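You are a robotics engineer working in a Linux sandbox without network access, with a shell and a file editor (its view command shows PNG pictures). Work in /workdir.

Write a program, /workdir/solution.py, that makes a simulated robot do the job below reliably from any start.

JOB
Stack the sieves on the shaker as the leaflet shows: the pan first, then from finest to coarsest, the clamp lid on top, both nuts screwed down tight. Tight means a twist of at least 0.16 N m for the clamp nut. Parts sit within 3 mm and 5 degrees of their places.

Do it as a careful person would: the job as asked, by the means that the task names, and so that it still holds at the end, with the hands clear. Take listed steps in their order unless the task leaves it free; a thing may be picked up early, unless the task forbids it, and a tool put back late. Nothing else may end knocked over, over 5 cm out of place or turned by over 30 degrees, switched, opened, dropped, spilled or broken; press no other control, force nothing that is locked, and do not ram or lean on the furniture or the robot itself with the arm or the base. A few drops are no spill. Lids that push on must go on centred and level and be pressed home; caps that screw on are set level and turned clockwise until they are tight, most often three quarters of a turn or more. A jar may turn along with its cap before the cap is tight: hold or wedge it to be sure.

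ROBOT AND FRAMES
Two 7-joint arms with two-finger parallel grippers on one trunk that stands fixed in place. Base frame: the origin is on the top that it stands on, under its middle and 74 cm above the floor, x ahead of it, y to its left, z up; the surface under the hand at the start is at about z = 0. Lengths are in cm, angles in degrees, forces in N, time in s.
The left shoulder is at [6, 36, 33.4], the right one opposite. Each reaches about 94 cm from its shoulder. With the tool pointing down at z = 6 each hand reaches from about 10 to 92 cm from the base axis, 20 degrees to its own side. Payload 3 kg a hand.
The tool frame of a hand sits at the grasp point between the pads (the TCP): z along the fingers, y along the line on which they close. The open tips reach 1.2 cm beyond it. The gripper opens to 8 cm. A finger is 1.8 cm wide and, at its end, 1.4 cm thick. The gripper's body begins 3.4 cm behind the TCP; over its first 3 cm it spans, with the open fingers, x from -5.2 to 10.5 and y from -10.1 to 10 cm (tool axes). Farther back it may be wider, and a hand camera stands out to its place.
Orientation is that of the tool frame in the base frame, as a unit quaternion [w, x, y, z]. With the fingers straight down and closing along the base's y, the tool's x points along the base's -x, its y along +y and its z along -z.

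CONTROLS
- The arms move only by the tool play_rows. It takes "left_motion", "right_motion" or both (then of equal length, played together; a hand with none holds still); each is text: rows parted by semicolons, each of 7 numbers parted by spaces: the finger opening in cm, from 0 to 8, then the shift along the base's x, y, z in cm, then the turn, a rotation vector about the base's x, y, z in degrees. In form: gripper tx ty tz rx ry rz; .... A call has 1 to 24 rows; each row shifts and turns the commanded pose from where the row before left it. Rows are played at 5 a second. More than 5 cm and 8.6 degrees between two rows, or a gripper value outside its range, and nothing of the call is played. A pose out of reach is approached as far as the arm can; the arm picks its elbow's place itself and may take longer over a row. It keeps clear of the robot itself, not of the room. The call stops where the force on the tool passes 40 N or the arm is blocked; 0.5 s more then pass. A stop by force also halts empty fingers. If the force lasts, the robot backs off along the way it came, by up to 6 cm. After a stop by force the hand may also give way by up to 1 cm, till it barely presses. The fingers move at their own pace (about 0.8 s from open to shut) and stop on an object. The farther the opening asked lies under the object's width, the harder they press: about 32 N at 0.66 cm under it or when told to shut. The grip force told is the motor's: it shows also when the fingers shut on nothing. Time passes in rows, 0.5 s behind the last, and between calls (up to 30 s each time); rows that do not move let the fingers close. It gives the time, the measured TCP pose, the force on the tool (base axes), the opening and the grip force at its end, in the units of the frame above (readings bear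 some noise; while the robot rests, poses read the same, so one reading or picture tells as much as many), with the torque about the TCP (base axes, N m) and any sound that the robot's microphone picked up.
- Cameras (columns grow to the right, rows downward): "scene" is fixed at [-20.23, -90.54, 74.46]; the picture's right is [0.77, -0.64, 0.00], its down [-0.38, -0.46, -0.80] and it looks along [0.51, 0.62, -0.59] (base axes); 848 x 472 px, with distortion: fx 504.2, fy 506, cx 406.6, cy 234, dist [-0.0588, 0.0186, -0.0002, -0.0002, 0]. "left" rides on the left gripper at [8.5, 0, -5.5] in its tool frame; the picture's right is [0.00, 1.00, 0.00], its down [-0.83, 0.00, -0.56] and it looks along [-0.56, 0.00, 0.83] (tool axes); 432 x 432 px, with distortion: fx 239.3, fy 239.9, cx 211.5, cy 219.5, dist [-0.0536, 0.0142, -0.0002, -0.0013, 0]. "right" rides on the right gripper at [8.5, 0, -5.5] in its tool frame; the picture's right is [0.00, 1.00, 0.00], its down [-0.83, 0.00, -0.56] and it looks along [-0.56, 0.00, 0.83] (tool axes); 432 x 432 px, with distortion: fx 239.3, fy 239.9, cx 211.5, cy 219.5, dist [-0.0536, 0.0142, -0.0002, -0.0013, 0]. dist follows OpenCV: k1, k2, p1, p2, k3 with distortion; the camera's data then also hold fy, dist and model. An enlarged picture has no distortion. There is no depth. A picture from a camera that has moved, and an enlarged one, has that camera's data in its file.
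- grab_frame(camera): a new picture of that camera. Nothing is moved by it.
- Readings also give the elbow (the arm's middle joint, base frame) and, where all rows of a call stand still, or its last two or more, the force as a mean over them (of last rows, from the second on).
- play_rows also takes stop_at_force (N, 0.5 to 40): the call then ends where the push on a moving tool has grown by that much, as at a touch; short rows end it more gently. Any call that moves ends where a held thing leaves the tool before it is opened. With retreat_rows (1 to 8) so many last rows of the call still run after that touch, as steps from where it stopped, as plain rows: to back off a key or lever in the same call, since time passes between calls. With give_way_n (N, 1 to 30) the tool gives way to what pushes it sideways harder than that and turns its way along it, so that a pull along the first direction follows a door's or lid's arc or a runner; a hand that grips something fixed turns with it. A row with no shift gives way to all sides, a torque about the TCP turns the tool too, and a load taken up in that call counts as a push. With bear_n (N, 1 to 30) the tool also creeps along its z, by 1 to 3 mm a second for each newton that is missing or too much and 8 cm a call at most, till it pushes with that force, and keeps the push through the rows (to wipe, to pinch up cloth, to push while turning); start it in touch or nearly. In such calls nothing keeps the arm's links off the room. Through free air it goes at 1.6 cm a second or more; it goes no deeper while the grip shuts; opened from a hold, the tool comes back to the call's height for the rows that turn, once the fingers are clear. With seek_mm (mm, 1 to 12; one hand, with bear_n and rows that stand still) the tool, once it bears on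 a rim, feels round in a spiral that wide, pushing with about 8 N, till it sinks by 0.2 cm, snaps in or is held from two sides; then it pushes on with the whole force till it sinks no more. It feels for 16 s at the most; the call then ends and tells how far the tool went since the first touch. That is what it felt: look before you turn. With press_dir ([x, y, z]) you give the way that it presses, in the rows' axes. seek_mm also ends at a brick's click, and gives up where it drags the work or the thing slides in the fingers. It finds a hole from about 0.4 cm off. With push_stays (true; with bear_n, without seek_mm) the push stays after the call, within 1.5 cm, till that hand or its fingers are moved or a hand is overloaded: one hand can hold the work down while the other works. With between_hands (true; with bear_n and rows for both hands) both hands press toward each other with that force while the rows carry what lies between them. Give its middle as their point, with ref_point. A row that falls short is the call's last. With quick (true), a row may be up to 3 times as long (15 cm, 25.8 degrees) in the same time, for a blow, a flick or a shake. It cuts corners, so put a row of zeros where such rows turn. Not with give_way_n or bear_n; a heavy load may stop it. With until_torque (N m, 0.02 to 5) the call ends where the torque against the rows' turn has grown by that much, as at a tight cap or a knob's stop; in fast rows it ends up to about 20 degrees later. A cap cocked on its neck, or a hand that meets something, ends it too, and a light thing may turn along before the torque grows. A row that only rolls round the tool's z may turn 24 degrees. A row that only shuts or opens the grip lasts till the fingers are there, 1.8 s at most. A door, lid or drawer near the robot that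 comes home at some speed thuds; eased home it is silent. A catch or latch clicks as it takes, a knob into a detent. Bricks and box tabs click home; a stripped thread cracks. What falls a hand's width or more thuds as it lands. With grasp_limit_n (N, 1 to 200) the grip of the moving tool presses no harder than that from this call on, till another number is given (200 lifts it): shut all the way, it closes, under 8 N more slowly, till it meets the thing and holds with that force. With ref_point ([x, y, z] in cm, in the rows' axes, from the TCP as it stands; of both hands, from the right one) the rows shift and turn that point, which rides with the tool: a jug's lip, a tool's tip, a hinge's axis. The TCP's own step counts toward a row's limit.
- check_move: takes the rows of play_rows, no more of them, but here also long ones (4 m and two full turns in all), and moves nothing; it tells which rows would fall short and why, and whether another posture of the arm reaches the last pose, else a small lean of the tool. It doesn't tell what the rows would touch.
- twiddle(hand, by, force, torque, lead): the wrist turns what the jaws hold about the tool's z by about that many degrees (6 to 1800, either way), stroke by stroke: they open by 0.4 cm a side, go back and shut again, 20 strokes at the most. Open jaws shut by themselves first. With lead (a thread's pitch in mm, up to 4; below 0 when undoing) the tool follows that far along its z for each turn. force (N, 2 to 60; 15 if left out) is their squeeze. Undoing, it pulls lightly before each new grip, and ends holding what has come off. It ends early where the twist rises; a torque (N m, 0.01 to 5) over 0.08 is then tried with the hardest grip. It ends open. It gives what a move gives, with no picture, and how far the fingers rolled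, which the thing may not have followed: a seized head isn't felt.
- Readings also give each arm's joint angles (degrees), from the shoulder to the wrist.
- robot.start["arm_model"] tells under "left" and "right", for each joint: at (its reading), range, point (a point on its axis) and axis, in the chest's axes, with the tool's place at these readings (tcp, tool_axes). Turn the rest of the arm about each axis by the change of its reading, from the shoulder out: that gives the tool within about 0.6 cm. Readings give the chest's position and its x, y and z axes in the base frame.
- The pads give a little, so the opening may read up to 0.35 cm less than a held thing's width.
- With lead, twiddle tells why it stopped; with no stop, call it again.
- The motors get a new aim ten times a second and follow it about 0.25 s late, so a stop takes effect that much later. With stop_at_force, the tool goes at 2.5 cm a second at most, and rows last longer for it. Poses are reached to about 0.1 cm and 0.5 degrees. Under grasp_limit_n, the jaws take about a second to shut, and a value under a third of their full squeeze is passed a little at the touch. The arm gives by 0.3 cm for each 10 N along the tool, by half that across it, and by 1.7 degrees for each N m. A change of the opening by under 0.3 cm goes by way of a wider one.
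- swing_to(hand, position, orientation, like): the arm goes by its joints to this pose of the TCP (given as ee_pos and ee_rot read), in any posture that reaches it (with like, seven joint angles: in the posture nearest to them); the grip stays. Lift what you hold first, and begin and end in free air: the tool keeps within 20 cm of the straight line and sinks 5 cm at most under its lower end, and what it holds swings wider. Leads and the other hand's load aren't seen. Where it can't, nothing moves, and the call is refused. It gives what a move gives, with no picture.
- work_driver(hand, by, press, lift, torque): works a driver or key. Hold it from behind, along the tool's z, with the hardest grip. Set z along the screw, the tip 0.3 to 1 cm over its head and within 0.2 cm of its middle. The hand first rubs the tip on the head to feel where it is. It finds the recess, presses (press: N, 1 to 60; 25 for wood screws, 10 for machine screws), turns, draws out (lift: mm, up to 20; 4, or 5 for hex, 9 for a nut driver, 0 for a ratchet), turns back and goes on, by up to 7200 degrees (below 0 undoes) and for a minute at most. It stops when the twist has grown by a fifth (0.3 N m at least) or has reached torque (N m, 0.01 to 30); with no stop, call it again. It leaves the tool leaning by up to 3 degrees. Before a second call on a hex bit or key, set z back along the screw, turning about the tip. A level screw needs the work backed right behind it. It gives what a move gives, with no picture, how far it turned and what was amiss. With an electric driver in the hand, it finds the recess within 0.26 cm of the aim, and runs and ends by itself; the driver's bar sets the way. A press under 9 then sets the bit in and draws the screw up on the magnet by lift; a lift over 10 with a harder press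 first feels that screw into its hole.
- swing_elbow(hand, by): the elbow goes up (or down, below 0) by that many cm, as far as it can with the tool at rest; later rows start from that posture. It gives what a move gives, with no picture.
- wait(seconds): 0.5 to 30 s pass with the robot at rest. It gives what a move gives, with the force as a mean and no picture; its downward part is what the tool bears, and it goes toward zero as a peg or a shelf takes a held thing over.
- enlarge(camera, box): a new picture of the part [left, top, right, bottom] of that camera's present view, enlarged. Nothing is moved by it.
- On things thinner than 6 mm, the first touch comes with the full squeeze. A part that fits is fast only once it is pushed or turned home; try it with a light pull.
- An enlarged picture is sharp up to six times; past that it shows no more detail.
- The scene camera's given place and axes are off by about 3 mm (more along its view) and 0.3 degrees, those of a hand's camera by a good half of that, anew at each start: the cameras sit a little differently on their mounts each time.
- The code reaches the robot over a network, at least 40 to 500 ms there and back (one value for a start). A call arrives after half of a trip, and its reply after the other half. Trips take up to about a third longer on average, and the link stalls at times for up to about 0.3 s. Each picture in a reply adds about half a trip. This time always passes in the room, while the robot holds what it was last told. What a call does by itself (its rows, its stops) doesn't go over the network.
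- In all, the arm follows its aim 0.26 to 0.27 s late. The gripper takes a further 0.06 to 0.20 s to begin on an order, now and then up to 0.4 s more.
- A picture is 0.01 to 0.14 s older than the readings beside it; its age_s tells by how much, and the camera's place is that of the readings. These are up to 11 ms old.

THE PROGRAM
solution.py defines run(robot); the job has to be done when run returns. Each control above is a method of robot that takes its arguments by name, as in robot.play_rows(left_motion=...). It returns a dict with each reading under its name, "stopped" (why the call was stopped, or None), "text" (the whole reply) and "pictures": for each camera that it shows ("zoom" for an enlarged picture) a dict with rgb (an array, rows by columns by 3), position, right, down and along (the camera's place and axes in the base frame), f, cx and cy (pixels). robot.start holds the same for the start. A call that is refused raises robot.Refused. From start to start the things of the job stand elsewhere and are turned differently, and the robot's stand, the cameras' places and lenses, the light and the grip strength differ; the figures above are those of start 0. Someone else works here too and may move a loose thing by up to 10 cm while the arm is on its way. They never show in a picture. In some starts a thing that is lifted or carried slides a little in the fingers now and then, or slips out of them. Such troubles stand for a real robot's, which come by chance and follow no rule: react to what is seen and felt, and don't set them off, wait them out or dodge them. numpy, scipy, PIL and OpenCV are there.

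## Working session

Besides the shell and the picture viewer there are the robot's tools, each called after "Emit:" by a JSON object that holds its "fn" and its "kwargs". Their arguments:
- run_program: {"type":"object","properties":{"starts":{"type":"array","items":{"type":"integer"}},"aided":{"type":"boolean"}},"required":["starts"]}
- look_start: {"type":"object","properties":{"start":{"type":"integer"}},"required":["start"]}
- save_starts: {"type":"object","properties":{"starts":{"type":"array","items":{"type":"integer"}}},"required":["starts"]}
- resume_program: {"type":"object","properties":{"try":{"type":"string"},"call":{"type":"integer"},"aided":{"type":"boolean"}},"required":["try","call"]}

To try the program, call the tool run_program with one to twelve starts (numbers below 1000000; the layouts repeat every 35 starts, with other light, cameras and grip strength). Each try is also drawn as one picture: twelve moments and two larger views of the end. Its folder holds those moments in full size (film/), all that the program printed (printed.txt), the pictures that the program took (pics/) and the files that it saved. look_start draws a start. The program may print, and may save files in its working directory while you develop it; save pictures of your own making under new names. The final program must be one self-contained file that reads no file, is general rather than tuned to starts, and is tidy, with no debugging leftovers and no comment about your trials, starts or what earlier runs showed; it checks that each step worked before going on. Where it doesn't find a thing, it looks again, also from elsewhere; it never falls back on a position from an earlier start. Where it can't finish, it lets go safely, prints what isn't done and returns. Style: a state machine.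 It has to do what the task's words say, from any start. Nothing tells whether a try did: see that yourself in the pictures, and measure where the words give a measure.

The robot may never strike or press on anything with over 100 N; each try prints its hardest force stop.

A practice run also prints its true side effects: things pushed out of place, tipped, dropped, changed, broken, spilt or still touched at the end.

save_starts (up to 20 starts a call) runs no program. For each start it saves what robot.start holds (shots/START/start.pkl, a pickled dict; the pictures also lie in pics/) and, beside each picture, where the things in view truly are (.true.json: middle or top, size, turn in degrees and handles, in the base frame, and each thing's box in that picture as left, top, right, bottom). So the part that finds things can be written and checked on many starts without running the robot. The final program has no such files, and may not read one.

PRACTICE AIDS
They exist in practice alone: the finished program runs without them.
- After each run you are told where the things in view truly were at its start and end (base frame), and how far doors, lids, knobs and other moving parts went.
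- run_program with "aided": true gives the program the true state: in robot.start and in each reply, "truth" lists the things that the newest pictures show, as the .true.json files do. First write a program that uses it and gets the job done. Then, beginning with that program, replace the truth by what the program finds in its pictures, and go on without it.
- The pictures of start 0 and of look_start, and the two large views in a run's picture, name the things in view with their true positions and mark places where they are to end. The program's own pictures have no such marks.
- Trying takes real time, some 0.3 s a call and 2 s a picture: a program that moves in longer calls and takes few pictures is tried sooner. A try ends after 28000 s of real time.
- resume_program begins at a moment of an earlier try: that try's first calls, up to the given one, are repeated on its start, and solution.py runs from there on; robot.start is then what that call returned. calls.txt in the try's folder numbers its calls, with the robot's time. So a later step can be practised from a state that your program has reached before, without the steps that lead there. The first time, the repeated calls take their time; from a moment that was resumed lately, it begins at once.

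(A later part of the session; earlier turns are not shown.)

Emit:
{"fn": "run_program", "kwargs": {"starts": [3,4,5,6,8,9,11,12,13,18,19,23], "aided": true}}

```text
start 3: the program ran to its end; ended at 22 s after 23 calls; force stops 0; side effects: none; picture: runs/013_start3/film.png
truly, at the start (base frame, cm): sieve pan middle [18.8, -3.1, 1.9], turned -27.0 degrees; finest sieve middle [17.3, 52.0, 1.9], turned -67.0 degrees; fine sieve middle [38.1, -24.6, 1.9], turned -44.0 degrees; coarse sieve middle [22.3, 29.8, 1.9], turned -177.0 degrees; coarsest sieve middle [48.8, 6.9, 1.9], turned 166.0 degrees; clamp lid middle [42.6, 41.8, 2.1], turned -73.0 degrees; clamp nut middle [44.0, -9.7, 1.0], turned -82.0 degrees; clamp nut middle [33.9, -10.0, 1.0], turned -27.0 degrees; leaflet middle [66.7, 15.0, 13.3], turned -90.0 degrees
truly, at the end (base frame, cm): sieve pan middle [18.8, -3.1, 1.9], turned -27.0 degrees; finest sieve middle [17.3, 52.0, 1.9], turned -67.0 degrees; fine sieve middle [38.1, -24.6, 1.9], turned -44.0 degrees; coarse sieve middle [22.3, 29.8, 1.9], turned -177.0 degrees; coarsest sieve middle [48.8, 6.9, 1.9], turned 166.0 degrees; clamp lid middle [42.6, 41.8, 2.1], turned -73.0 degrees; clamp nut middle [44.0, -9.7, 1.0], turned -82.0 degrees; clamp nut middle [33.9, -10.0, 1.0], turned -27.0 degrees

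start 4: the program ran to its end; ended at 25 s after 23 calls; force stops 0; side effects: none; picture: runs/013_start4/film.png
truly, at the start (base frame, cm): sieve pan middle [17.0, 11.2, 1.9], turned 149.0 degrees; finest sieve middle [26.1, 46.0, 1.9], turned 178.0 degrees; fine sieve middle [45.2, -10.5, 1.9], turned 91.0 degrees; coarse sieve middle [22.7, 29.7, 1.9], turned 92.0 degrees; coarsest sieve middle [14.5, -12.3, 1.9], turned 11.0 degrees; clamp lid middle [43.3, 38.8, 2.1], turned -95.0 degrees; clamp nut middle [53.8, -41.2, 1.0], turned 175.0 degrees; clamp nut middle [34.8, -19.9, 1.0], turned 93.0 degrees; leaflet middle [66.0, 15.2, 13.3], turned -93.0 degrees
truly, at the end (base frame, cm): sieve pan middle [17.0, 11.2, 1.9], turned 149.0 degrees; finest sieve middle [26.1, 46.0, 1.9], turned 178.0 degrees; fine sieve middle [45.2, -10.5, 1.9], turned 91.0 degrees; coarse sieve middle [22.7, 29.7, 1.9], turned 92.0 degrees; coarsest sieve middle [14.5, -12.3, 1.9], turned 11.0 degrees; clamp lid middle [43.3, 38.8, 2.1], turned -95.0 degrees; clamp nut middle [53.8, -41.2, 1.0], turned 175.0 degrees; clamp nut middle [34.8, -19.9, 1.0], turned 93.0 degrees

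start 5: the program ran to its end; ended at 24 s after 23 calls; force stops 0; side effects: none; picture: runs/013_start5/film.png
truly, at the start (base frame, cm): finest sieve middle [27.2, 56.8, 1.9], turned 145.0 degrees; fine sieve middle [44.5, -7.3, 1.9], turned -30.0 degrees; coarse sieve middle [29.9, 32.1, 1.9], turned -103.0 degrees; clamp lid middle [46.9, 40.6, 2.1], turned -95.0 degrees; clamp nut middle [44.4, -19.2, 1.0], turned -180.0 degrees; clamp nut middle [34.1, -21.0, 1.0], turned -120.0 degrees; leaflet middle [66.3, 10.1, 13.3], turned -90.0 degrees
truly, at the end (base frame, cm): sieve pan middle [14.1, 1.6, 1.9], turned 117.0 degrees; finest sieve middle [27.2, 56.8, 1.9], turned 145.0 degrees; fine sieve middle [44.5, -7.3, 1.9], turned -30.0 degrees; coarse sieve middle [29.9, 32.1, 1.9], turned -103.0 degrees; coarsest sieve middle [18.2, -14.0, 1.9], turned 113.0 degrees; clamp lid middle [46.9, 40.6, 2.1], turned -95.0 degrees; clamp nut middle [44.4, -19.2, 1.0], turned -180.0 degrees; clamp nut middle [34.1, -21.0, 1.0], turned -120.0 degrees

start 6: the program ran to its end; ended at 32 s after 23 calls; force stops 0; side effects: none; picture: runs/013_start6/film.png
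truly, at the start (base frame, cm): sieve pan middle [16.0, 2.9, 1.9], turned -48.0 degrees; fine sieve middle [31.9, -27.6, 1.9], turned -121.0 degrees; coarse sieve middle [27.7, 43.8, 1.9], turned 56.0 degrees; coarsest sieve middle [14.6, -17.4, 1.9], turned -145.0 degrees; clamp lid middle [49.5, 47.6, 2.1], turned -89.0 degrees; clamp nut middle [31.1, -15.3, 1.0], turned 46.0 degrees; clamp nut middle [52.5, -17.5, 1.0], turned -167.0 degrees; leaflet middle [52.6, 9.7, 13.3], turned -84.0 degrees
truly, at the end (base frame, cm): sieve pan middle [16.0, 2.9, 1.9], turned -48.0 degrees; finest sieve middle [22.6, 60.1, 1.9], turned -28.0 degrees; fine sieve middle [31.9, -27.6, 1.9], turned -121.0 degrees; coarse sieve middle [27.7, 43.8, 1.9], turned 56.0 degrees; coarsest sieve middle [14.6, -17.4, 1.9], turned -145.0 degrees; clamp lid middle [49.5, 47.6, 2.1], turned -89.0 degrees; clamp nut middle [31.1, -15.3, 1.0], turned 46.0 degrees; clamp nut middle [52.5, -17.5, 1.0], turned -167.0 degrees

start 8: the program ran to its end; ended at 20 s after 23 calls; force stops 0; side effects: none; picture: runs/013_start8/film.png
truly, at the start (base frame, cm): sieve pan middle [50.7, -59.1, 1.9], turned -121.0 degrees; finest sieve middle [27.7, 20.2, 1.9], turned 9.0 degrees; fine sieve middle [26.8, -38.1, 1.9], turned -111.0 degrees; coarse sieve middle [17.6, 5.3, 1.9], turned 0.0 degrees; coarsest sieve middle [15.5, -56.0, 1.9], turned 33.0 degrees; clamp lid middle [50.2, 22.3, 2.1], turned -133.0 degrees; clamp nut middle [39.3, -56.8, 1.0], turned -110.0 degrees; clamp nut middle [42.1, -44.7, 1.0], turned 144.0 degrees; leaflet middle [65.6, -18.2, 13.3], turned -86.0 degrees
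truly, at the end (base frame, cm): sieve pan middle [50.7, -59.1, 1.9], turned -121.0 degrees; finest sieve middle [27.7, 20.2, 1.9], turned 9.0 degrees; fine sieve middle [26.8, -38.1, 1.9], turned -111.0 degrees; coarse sieve middle [17.6, 5.3, 1.9], turned 0.0 degrees; coarsest sieve middle [15.5, -56.0, 1.9], turned 33.0 degrees; clamp lid middle [50.2, 22.3, 2.1], turned -133.0 degrees; clamp nut middle [39.3, -56.8, 1.0], turned -110.0 degrees; clamp nut middle [42.1, -44.7, 1.0], turned 144.0 degrees

start 9: the program ran to its end; ended at 27 s after 23 calls; force stops 0; side effects: none; picture: runs/013_start9/film.png
truly, at the start (base frame, cm): sieve pan middle [21.7, -2.9, 1.9], turned 111.0 degrees; finest sieve middle [33.2, 45.3, 1.9], turned -35.0 degrees; fine sieve middle [44.1, -8.0, 1.9], turned 42.0 degrees; coarse sieve middle [12.2, 15.4, 1.9], turned -157.0 degrees; coarsest sieve middle [29.8, -28.5, 1.9], turned 173.0 degrees; clamp lid middle [55.5, 50.7, 2.1], turned -79.0 degrees; clamp nut middle [53.5, -26.3, 1.0], turned -43.0 degrees; clamp nut middle [32.2, -2.4, 1.0], turned 177.0 degrees; leaflet middle [67.0, 14.2, 13.3], turned -89.0 degrees
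truly, at the end (base frame, cm): sieve pan middle [21.7, -2.9, 1.9], turned 111.0 degrees; finest sieve middle [33.2, 45.3, 1.9], turned -35.0 degrees; fine sieve middle [44.1, -8.0, 1.9], turned 42.0 degrees; coarse sieve middle [12.2, 15.4, 1.9], turned -157.0 degrees; coarsest sieve middle [29.8, -28.5, 1.9], turned 173.0 degrees; clamp lid middle [55.5, 50.7, 2.1], turned -79.0 degrees; clamp nut middle [53.5, -26.3, 1.0], turned -43.0 degrees; clamp nut middle [32.2, -2.4, 1.0], turned 177.0 degrees

start 11: the program ran to its end; ended at 28 s after 23 calls; force stops 0; side effects: none; picture: runs/013_start11/film.png
truly, at the start (base frame, cm): sieve pan middle [26.2, -13.3, 1.9], turned 31.0 degrees; finest sieve middle [23.5, 38.4, 1.9], turned 85.0 degrees; fine sieve middle [54.1, -18.5, 1.9], turned -175.0 degrees; coarse sieve middle [10.0, 17.9, 1.9], turned 48.0 degrees; coarsest sieve middle [32.2, -32.7, 1.9], turned 172.0 degrees; clamp lid middle [40.7, 34.5, 2.1], turned 89.0 degrees; clamp nut middle [11.0, -9.1, 1.0], turned -153.0 degrees; clamp nut middle [44.4, 3.4, 1.0], turned 50.0 degrees; leaflet middle [60.0, 15.3, 13.3], turned -87.0 degrees
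truly, at the end (base frame, cm): sieve pan middle [26.2, -13.3, 1.9], turned 31.0 degrees; finest sieve middle [23.5, 38.4, 1.9], turned 85.0 degrees; fine sieve middle [54.1, -18.5, 1.9], turned -175.0 degrees; coarse sieve middle [10.0, 17.9, 1.9], turned 48.0 degrees; coarsest sieve middle [32.2, -32.7, 1.9], turned 172.0 degrees; clamp lid middle [40.7, 34.5, 2.1], turned 89.0 degrees; clamp nut middle [11.0, -9.1, 1.0], turned -153.0 degrees; clamp nut middle [44.4, 3.4, 1.0], turned 50.0 degrees

start 12: the program ran to its end; ended at 23 s after 23 calls; force stops 0; side effects: none; picture: runs/013_start12/film.png
truly, at the start (base frame, cm): finest sieve middle [21.2, 41.4, 1.9], turned -86.0 degrees; fine sieve middle [48.8, -30.1, 1.9], turned -61.0 degrees; coarse sieve middle [15.5, 23.5, 1.9], turned 105.0 degrees; coarsest sieve middle [23.4, -38.3, 1.9], turned -105.0 degrees; clamp lid middle [49.1, 43.0, 2.1], turned -87.0 degrees; clamp nut middle [37.6, -28.6, 1.0], turned -16.0 degrees; clamp nut middle [47.7, -44.8, 1.0], turned -39.0 degrees
truly, at the end (base frame, cm): sieve pan middle [17.0, -10.5, 1.9], turned -65.0 degrees; finest sieve middle [21.2, 41.4, 1.9], turned -86.0 degrees; fine sieve middle [48.8, -30.1, 1.9], turned -61.0 degrees; coarse sieve middle [15.5, 23.5, 1.9], turned 105.0 degrees; coarsest sieve middle [23.4, -38.3, 1.9], turned -105.0 degrees; clamp lid middle [49.1, 43.0, 2.1], turned -87.0 degrees; clamp nut middle [37.6, -28.6, 1.0], turned -16.0 degrees; clamp nut middle [47.7, -44.8, 1.0], turned -39.0 degrees

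start 13: the program ran to its end; ended at 22 s after 23 calls; force stops 0; side effects: none; picture: runs/013_start13/film.png
truly, at the start (base frame, cm): sieve pan middle [19.9, -6.1, 1.9], turned -113.0 degrees; finest sieve middle [19.9, 53.2, 1.9], turned 82.0 degrees; fine sieve middle [55.5, -20.4, 1.9], turned 159.0 degrees; coarse sieve middle [27.7, 36.6, 1.9], turned -60.0 degrees; coarsest sieve middle [14.3, -22.0, 1.9], turned 92.0 degrees; clamp lid middle [56.8, 48.7, 2.1], turned -30.0 degrees; clamp nut middle [41.5, -17.5, 1.0], turned -110.0 degrees; clamp nut middle [45.2, -0.7, 1.0], turned 114.0 degrees; leaflet middle [62.5, 12.7, 13.3], turned -99.0 degrees
truly, at the end (base frame, cm): sieve pan middle [19.9, -6.1, 1.9], turned -113.0 degrees; finest sieve middle [19.9, 53.2, 1.9], turned 82.0 degrees; fine sieve middle [55.5, -20.4, 1.9], turned 159.0 degrees; coarse sieve middle [27.7, 36.6, 1.9], turned -60.0 degrees; coarsest sieve middle [14.3, -22.0, 1.9], turned 92.0 degrees; clamp lid middle [56.8, 48.7, 2.1], turned -30.0 degrees; clamp nut middle [41.5, -17.5, 1.0], turned -110.0 degrees; clamp nut middle [45.2, -0.7, 1.0], turned 114.0 degrees

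start 18: the program ran to its end; ended at 27 s after 23 calls; force stops 0; side effects: none; picture: runs/013_start18/film.png
truly, at the start (base frame, cm): sieve pan middle [23.5, -4.2, 1.9], turned 131.0 degrees; fine sieve middle [43.5, 6.5, 1.9], turned -177.0 degrees; coarse sieve middle [15.6, 20.4, 1.9], turned -89.0 degrees; coarsest sieve middle [31.2, -27.0, 1.9], turned -76.0 degrees; clamp lid middle [41.2, 40.2, 2.1], turned -80.0 degrees; clamp nut middle [44.6, -4.0, 1.0], turned 73.0 degrees; clamp nut middle [53.1, -11.3, 1.0], turned -83.0 degrees; leaflet middle [61.1, 19.4, 13.3], turned -89.0 degrees
truly, at the end (base frame, cm): sieve pan middle [23.5, -4.2, 1.9], turned 131.0 degrees; finest sieve middle [12.4, 58.3, 1.9], turned 140.0 degrees; fine sieve middle [43.5, 6.5, 1.9], turned -177.0 degrees; coarse sieve middle [15.6, 20.4, 1.9], turned -89.0 degrees; coarsest sieve middle [31.2, -27.0, 1.9], turned -76.0 degrees; clamp lid middle [41.2, 40.2, 2.1], turned -80.0 degrees; clamp nut middle [44.6, -4.0, 1.0], turned 73.0 degrees; clamp nut middle [53.1, -11.3, 1.0], turned -83.0 degrees

start 19: the program ran to its end; ended at 27 s after 23 calls; force stops 0; side effects: none; picture: runs/013_start19/film.png
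truly, at the start (base frame, cm): sieve pan middle [16.3, 1.1, 1.9], turned -1.0 degrees; finest sieve middle [20.7, 58.0, 1.9], turned -48.0 degrees; fine sieve middle [48.2, -3.2, 1.9], turned -161.0 degrees; coarse sieve middle [20.3, 23.2, 1.9], turned 90.0 degrees; coarsest sieve middle [36.5, -20.4, 1.9], turned 0.0 degrees; clamp lid middle [41.3, 55.9, 2.1], turned 99.0 degrees; clamp nut middle [55.4, -28.6, 1.0], turned 56.0 degrees; clamp nut middle [36.7, -7.8, 1.0], turned -31.0 degrees; leaflet middle [66.9, 15.0, 13.3], turned -90.0 degrees
truly, at the end (base frame, cm): sieve pan middle [16.3, 1.1, 1.9], turned -1.0 degrees; finest sieve middle [20.7, 58.0, 1.9], turned -48.0 degrees; fine sieve middle [48.2, -3.2, 1.9], turned -161.0 degrees; coarse sieve middle [20.3, 23.2, 1.9], turned 90.0 degrees; coarsest sieve middle [36.5, -20.4, 1.9], turned 0.0 degrees; clamp lid middle [41.3, 55.9, 2.1], turned 99.0 degrees; clamp nut middle [55.4, -28.6, 1.0], turned 56.0 degrees; clamp nut middle [36.7, -7.8, 1.0], turned -31.0 degrees

start 23: the program ran to its end; ended at 26 s after 23 calls; force stops 0; side effects: none; picture: runs/013_start23/film.png
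truly, at the start (base frame, cm): sieve pan middle [38.6, 0.0, 1.9], turned 148.0 degrees; fine sieve middle [43.7, 21.1, 1.9], turned -170.0 degrees; coarse sieve middle [32.2, 41.1, 1.9], turned -162.0 degrees; coarsest sieve middle [22.1, -20.0, 1.9], turned 165.0 degrees; clamp lid middle [44.3, 56.5, 2.1], turned -3.0 degrees; clamp nut middle [36.4, -16.6, 1.0], turned 85.0 degrees; clamp nut middle [43.5, -23.0, 1.0], turned 97.0 degrees; leaflet middle [62.5, 20.8, 13.3], turned -90.0 degrees
truly, at the end (base frame, cm): sieve pan middle [38.6, 0.0, 1.9], turned 148.0 degrees; finest sieve middle [16.8, 64.5, 1.9], turned 96.0 degrees; fine sieve middle [43.7, 21.1, 1.9], turned -170.0 degrees; coarse sieve middle [32.2, 41.1, 1.9], turned -162.0 degrees; coarsest sieve middle [22.1, -20.0, 1.9], turned 165.0 degrees; clamp lid middle [44.3, 56.5, 2.1], turned -3.0 degrees; clamp nut middle [36.4, -16.6, 1.0], turned 85.0 degrees; clamp nut middle [43.5, -23.0, 1.0], turned 97.0 degrees
```

```bash
cd /workdir && ls && ls runs dev src && cat src/p1_base.py && cat src/p2_arm.py
```

```text
dev
lay.png
pics
plotlay.py
runs
sheet0.png
sheet1.png
sheet2.png
sheet3.png
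sheet4.png
sheet5.png
shots
solution.py
src
start0
tab.py
tab.txt
v.png
dev:
cam.py
e1.py
e2.py
e3.py
e4.py
e5.py
k0.py
kin.py
lib0.py
m1.py
reach.py
sheet.py
survey_collect.py
w.py

runs:
002_start1
004_start0
005_start1
006_start1
007_start1
008_start1
009_start1
010_start1
011_start1
012_start0
012_start1
012_start2
013_start11
013_start12
013_start13
013_start18
013_start19
013_start23
013_start3
013_start4
013_start5
013_start6
013_start8
013_start9

src:
p1_base.py
p2_arm.py
"""Stack the pan and the sieves on the shaker, fit the clamp lid and screw both nuts tight.

The program is a state machine (class Job).  It finds the things with the hand cameras by
fitting edge models to the pictures, plans the arms' ways in joint space, and checks every
step by touch and by sight.  Lengths are in cm, angles in degrees, the frame is the base's.
"""
import itertools
from dataclasses import dataclass, field

import cv2
import numpy as np
from scipy.optimize import minimize
from scipy.sparse.csgraph import dijkstra
from scipy.spatial.transform import Rotation

# ---------------------------------------------------------------- the things' dimensions
# Each thing's frame has its origin in the middle of its underside, with z up.
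SIEVE_R, SIEVE_INNER_R, SIEVE_H = 5.3, 4.97, 3.8     # the pan is shaped like a sieve
SKIRT_R, SKIRT_H = 4.8, 0.8                          # the part that nests in the one below
BAND_Z = (1.35, 3.25)                                # the coloured band round a sieve
DECK_HALF, DECK_Z = (6.45, 10.45), 4.6               # the shaker; its rods lie on its y axis
HOUSING_HALF, HOUSING_Z = (8.4, 11.4), 3.9
RING_R, RING_Z = (4.95, 5.8), 5.4
ROD_Y, ROD_R, ROD_Z = 8.85, 0.4, 23.3
LID_DISC_Z, BAR_Z, BAR_HALF = 1.1, 1.9, 1.4          # the lid; its bar lies on its x axis
HOLE_R, KNOB_HALF, KNOB_Z = 0.55, (2.4, 1.1), 4.2
NUT_R, NUT_LOBE, NUT_H, NUT_BORE_R = 1.76, 0.22, 2.0, 0.44
LEAFLET_HALF, LEAFLET_TOP, LEAFLET_DEPTH = 21.0, (15.3, 26.5), 19.3

X, Y, Z = np.eye(3)
DOWN = np.diag([-1.0, 1.0, -1.0])                    # the tool with its fingers straight down


# ---------------------------------------------------------------- frames
def _turns(degrees, i, j):
    a = np.radians(np.asarray(degrees, float))
    m = np.broadcast_to(np.eye(3), a.shape + (3, 3)).copy()
    m[..., i, i] = m[..., j, j] = np.cos(a)
    m[..., j, i], m[..., i, j] = np.sin(a), -np.sin(a)
    return m


def rot_y(degrees):
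    return _turns(degrees, 2, 0)


def rot_z(degrees):
    return _turns(degrees, 0, 1)


def rot(vector):
    return Rotation.from_rotvec(vector, degrees=True).as_matrix()


def rot_vector(matrix):
    return Rotation.from_matrix(matrix).as_rotvec(degrees=True)


def wrap(degrees, period=360):
    return (degrees + period / 2) % period - period / 2


def norm(v):
    return np.linalg.norm(v, axis=-1)


def unit(v):
    return v / np.maximum(norm(v), 1e-9)[..., None]


@dataclass
class Pose:
    p: np.ndarray
    r: np.ndarray

    @staticmethod
    def upright(x, y, z=0.0, yaw=0.0):
        return Pose(np.array([x, y, z], float), rot_z(yaw))

    def __mul__(self, other):
        return Pose(self.p + self.r @ other.p, self.r @ other.r)

    def __call__(self, points):
        return np.asarray(points, float) @ self.r.T + self.p

    def inverse(self):
        return Pose(-self.p @ self.r, self.r.T)

    def raised(self, height):
        return Pose(self.p + height * Z, self.r)

    def nudged(self, step):
        """Shifted by step[:3] and turned by step[3:], both along its own axes."""
        return self * Pose(np.asarray(step[:3], float), rot(step[3:]))

    @property
    def yaw(self):
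        return np.degrees(np.arctan2(self.r[1, 0], self.r[0, 0]))

    @property
    def tilt(self):
        return np.degrees(np.arccos(min(1.0, abs(self.r[2, 2]))))


class Trouble(Exception):
    """A step did not work; the state machine decides what to do about it."""


# ---------------------------------------------------------------- arms and what is in their way
class Obstacles:
    """Upright cylinders and boxes on the table, and a limit to the right of the work."""

    def __init__(self, right_limit):
        self.right_limit = right_limit
        self.cylinders, self.boxes = [], []

    def cylinder(self, centre, radius, top):
        self.cylinders.append([centre[0], centre[1], radius, top])

    def box(self, pose, half):
        self.boxes.append((pose, np.array(half, float)))

    def distance(self, points):
        d = np.minimum(points[..., 2] + 1.0, points[..., 1] - self.right_limit)
        for x, y, radius, top in self.cylinders:
            side = np.hypot(points[..., 0] - x, points[..., 1] - y) - radius
            d = np.minimum(d, np.hypot(np.maximum(side, 0), np.maximum(points[..., 2] - top, 0)))
        for pose, half in self.boxes:
            d = np.minimum(d, norm(np.maximum(np.abs((points - pose.p) @ pose.r) - half, 0)))
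        return d


class Arm:
    """Kinematics and shape of one arm.  The left one is the mirror image of the right one."""

    UPPER, FORE, WRIST = np.array([[8.25, 0, 31.6], [-8.25, 0, 38.4], [-8.8, 0, 20.7]])
    PARKED = np.array([0.0, -30, 0, 60, 0, 150, 0])
    # Balls (x, y, z, radius) that cover the links, each in the frame of its link.
    UPPER_BALLS = [[2, 0, 24, 6.5], [8.25, 4, 31.6, 7], [8.25, -4, 31.6, 7]]
    FORE_BALLS = [[0, 0, -32, 6.5], [0, 0, -25, 6], [0, 5, -18, 5], [0, 8, -12, 4.3],
                  [0, 8.5, -6, 4.5], [0, 8.5, 0, 5.2], [0, 4, 0, 5.4], [0, 0, 0, 5.2]]
    WRIST_BALLS = [[-4.4, 0, 0, 5]] + [[-8.8, 0, z, 4.7] for z in (-3.5, 0, 3.5, 7)]
    HAND_BALLS = ([[x, y, z, 2.1] for y in np.linspace(-8.4, 8.4, 8)
                   for x, z in ((0, -5.3), (-1.2, -8.2), (1.2, -8.2))]
                  + [[0, -6.4, -12.5, 2.6], [-3.5, 0, -5.6, 2.3], [-3.5, 0, -7.5, 2.3],
                     [8.9, 0, -6.2, 2.2], [5.5, 0, -8, 1.5]])

    def __init__(self, name, start):
        model = start["arm_model"][name]
        self.name = name
        self.side = 1 if name == "right" else -1
        self.shoulder = np.add(model["point"][1], start["chest position"])
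        self.low, self.high = np.array(model["range"], float).T

    def frames(self, q):
        """Origins and axes of upper arm, forearm, wrist and tool, for postures q (..., 7)."""
        q = np.moveaxis(np.asarray(q, float), -1, 0)
        upper = rot_z(self.side * q[0]) @ rot_y(q[1]) @ rot_z(self.side * q[2])
        bent = upper @ rot_y(q[3])
        fore = bent @ rot_z(self.side * q[4])
        wrist = fore @ rot_y(q[5])
        centre = self.shoulder + upper @ self.UPPER + bent @ self.FORE
        return [(np.broadcast_to(self.shoulder, centre.shape), upper), (centre, fore),
                (centre, wrist), (centre + wrist @ self.WRIST, wrist @ rot_z(self.side * q[6]))]

    def tool(self, q):
        return Pose(*self.frames(q)[3])

    def margin(self, q):
        return np.minimum(q - self.low, self.high - q).min(-1)

    def postures(self, pose):
        """All postures that put the tool at the pose, for closely spaced angles of joint 7."""
        q7 = np.arange(self.low[6] + 3, self.high[6] - 2, 3.0)
        wrist = pose.r @ rot_z(-self.side * q7)
        reach = pose.p - wrist @ self.WRIST - self.shoulder
        a, b = norm(self.UPPER), norm(self.FORE)
        kink = np.arctan2(*self.UPPER[::2]) - np.arctan2(*self.FORE[::2])
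        found = []
        with np.errstate(invalid="ignore", divide="ignore"):
            q4 = np.degrees(kink + np.arccos((norm(reach) ** 2 - a * a - b * b) / (2 * a * b)))
            w = rot_y(-q4) @ self.UPPER + self.FORE
            m = np.einsum("nji,nj->ni", wrist, reach)
            spread = np.arccos(w[:, 2] / np.hypot(m[:, 0], m[:, 2]))
            for sign in (1, -1):
                q6 = wrap(np.degrees(np.arctan2(-m[:, 0], m[:, 2]) + sign * spread) - 70) + 70
                fore = wrist @ rot_y(-q6)
                n = np.einsum("nji,nj->ni", fore, reach)
                q5 = np.degrees(np.arctan2(-n[:, 1] / w[:, 0], n[:, 0] / w[:, 0]))
                upper = fore @ rot_z(-q5) @ rot_y(-q4)
                q1 = np.degrees(np.arctan2(upper[:, 1, 2], upper[:, 0, 2]))
                q2 = np.degrees(np.arccos(upper[:, 2, 2].clip(-1, 1)))
                q3 = np.degrees(np.arctan2(upper[:, 2, 1], -upper[:, 2, 0]))
                for turn, lean in ((0, q2), (180, -q2)):
                    found.append(np.stack([self.side * wrap(q1 + turn), lean,
                                           self.side * wrap(q3 + turn), q4,
                                           self.side * q5, q6, q7], 1))
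            q = np.vstack(found)
            return q[self.margin(q) > 2]

    def strain(self, q):
        """How far postures are from an easy one: elbow up, nothing twisted or near its end."""
        elbow = self.frames(q)[0][1] @ self.UPPER
        return (0.12 * np.maximum(0, 16 - self.margin(q)) + 0.006 * np.abs(q[..., 2])
                + 0.008 * np.abs(q[..., 4]) + 0.1 * np.maximum(0, 22 - elbow[..., 2])
                + 0.06 * np.maximum(0, 62 - q[..., 3]))

    def nearest(self, pose, q):
        """The posture at the pose into which posture q goes over, or None."""
        options = self.postures(pose)
        if not len(options):
            return None
        change = np.abs(options - q)
        change[:, 0] = change[:, 2] = np.abs((options - q)[:, [0, 2]].sum(1))
        best = np.argmin(0.02 * norm(change) + 0.003 * norm(options - q) + self.strain(options))
        return options[best] if change[best].max() < 70 else None

    def clearance(self, q, obstacles, extra=()):
        """Least gap between arm and obstacles; extra holds more balls, in the tool's frame."""
        mirror = [1, self.side, 1, 1]
        links = [np.multiply(balls, mirror) for balls in
                 (self.UPPER_BALLS, self.FORE_BALLS, self.WRIST_BALLS, self.HAND_BALLS)]
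        links[3] = np.vstack([links[3], np.reshape(extra, (-1, 4))])
        centres = np.concatenate([p[..., None, :] + balls[:, :3] @ np.swapaxes(r, -1, -2)
                                  for (p, r), balls in zip(self.frames(q), links)], -2)
        radii = np.concatenate([balls[:, 3] for balls in links])
        gap = obstacles.distance(centres)
        own = centres[..., len(links[0]) + 2:, :] - self.shoulder
        column = np.hypot(np.hypot(own[..., 0], own[..., 1]), np.maximum(own[..., 2], 0)) - 7.5
        gap[..., len(links[0]) + 2:] = np.minimum(gap[..., len(links[0]) + 2:], column)
        return (gap - radii).min(-1)

    def best_posture(self, pose, obstacles, extra=(), gap=1.5):
        """The easiest posture at the pose that keeps the gap, and its strain; or None, inf."""
        q = self.postures(pose)
        if len(q):
            strain = self.strain(q)
            order = np.argsort(strain)[:24]
            room = self.clearance(q[order], obstacles, extra)
            cost = np.where(room > gap, strain[order] + 0.4 * np.maximum(0, 4 - room), np.inf)
            if np.isfinite(cost.min()):
                return q[order[cost.argmin()]], cost.min()
        return None, np.inf

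    def waypoints(self, start, goal):
        """Postures by way of which the arm may go from start to goal."""
        vias = [start, goal]
        for q in (start, goal):
            pose = self.tool(q)
            vias += [self.nearest(pose.raised(h), q) for h in (6, 13, 20, 27)]
            vias += [q + [0, lean, 0, bend, 0, 0, 0]
                     for lean, bend in ((0, -18), (0, -36), (-15, 0), (-15, -25))]
        for q1, (q2, q4), share in itertools.product(
                range(-40, 90, 20), ((-20, 160), (10, 135), (-35, 142), (-5, 122), (-15, 110)),
                (0.2, 0.8)):
            vias.append([q1, q2, 0, q4, 0, 180 - q2 - q4, start[6] + share * (goal - start)[6]])
        return np.array(vias[:2] + [q for q in vias[2:]
                                    if q is not None and self.margin(np.array(q)) > 3])

    def route(self, start, goal, obstacles, extra=(), max_tilt=180):
        """Postures from start to goal with clear straight lines in joint space between them."""
        vias = self.waypoints(start, goal)
        room = self.clearance(vias, obstacles, extra)
        keep = (room > 2.5) | (np.arange(len(vias)) < 2)
        vias, room = vias[keep], room[keep]
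        lengths = norm((vias[:, None] - vias) * [1, 1.3, 0.7, 1, 0.5, 0.5, 0.3]) + 10
        checked = set()
        for _ in range(400):
            total, before = dijkstra(lengths, indices=0, return_predecessors=True)
            if not np.isfinite(total[1]):
                break
            path = [1]
            while path[0] != 0:
                path.insert(0, before[path[0]])
            for i, j in zip(path, path[1:]):
                if (i, j) in checked:
                    continue
                q = np.linspace(vias[i], vias[j], 3 + int(np.abs(vias[i] - vias[j]).max() / 1.5))
                tilt = np.degrees(np.arccos(-self.frames(q)[3][1][:, 2, 2].clip(-1, 1)))
                needed = min(2.5, min(room[i], room[j]) - 0.2)
                if tilt.max() > max_tilt or self.clearance(q, obstacles, extra).min() < needed:
                    lengths[i, j] = lengths[j, i] = 0
                    break
                checked.add((i, j))
            else:
                return vias[path]
        return None

    def legs(self, start, goal, bend):
        """A line in joint space, cut so that the tool strays little from a plain move."""
        for count in range(1, 16):
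            stops = np.linspace(start, goal, 2 * count + 1)
            p, r = self.frames(stops)[3]
            turn = rot_vector(r[2::2] @ np.swapaxes(r[:-1:2], 1, 2))
            stray = rot_vector(rot(turn / 2) @ r[:-1:2] @ np.swapaxes(r[1::2], 1, 2))
            if norm(stray).max() < bend and norm(p[1::2] - (p[2::2] + p[:-1:2]) / 2).max() < 5:
                break
        return stops[2::2]
```

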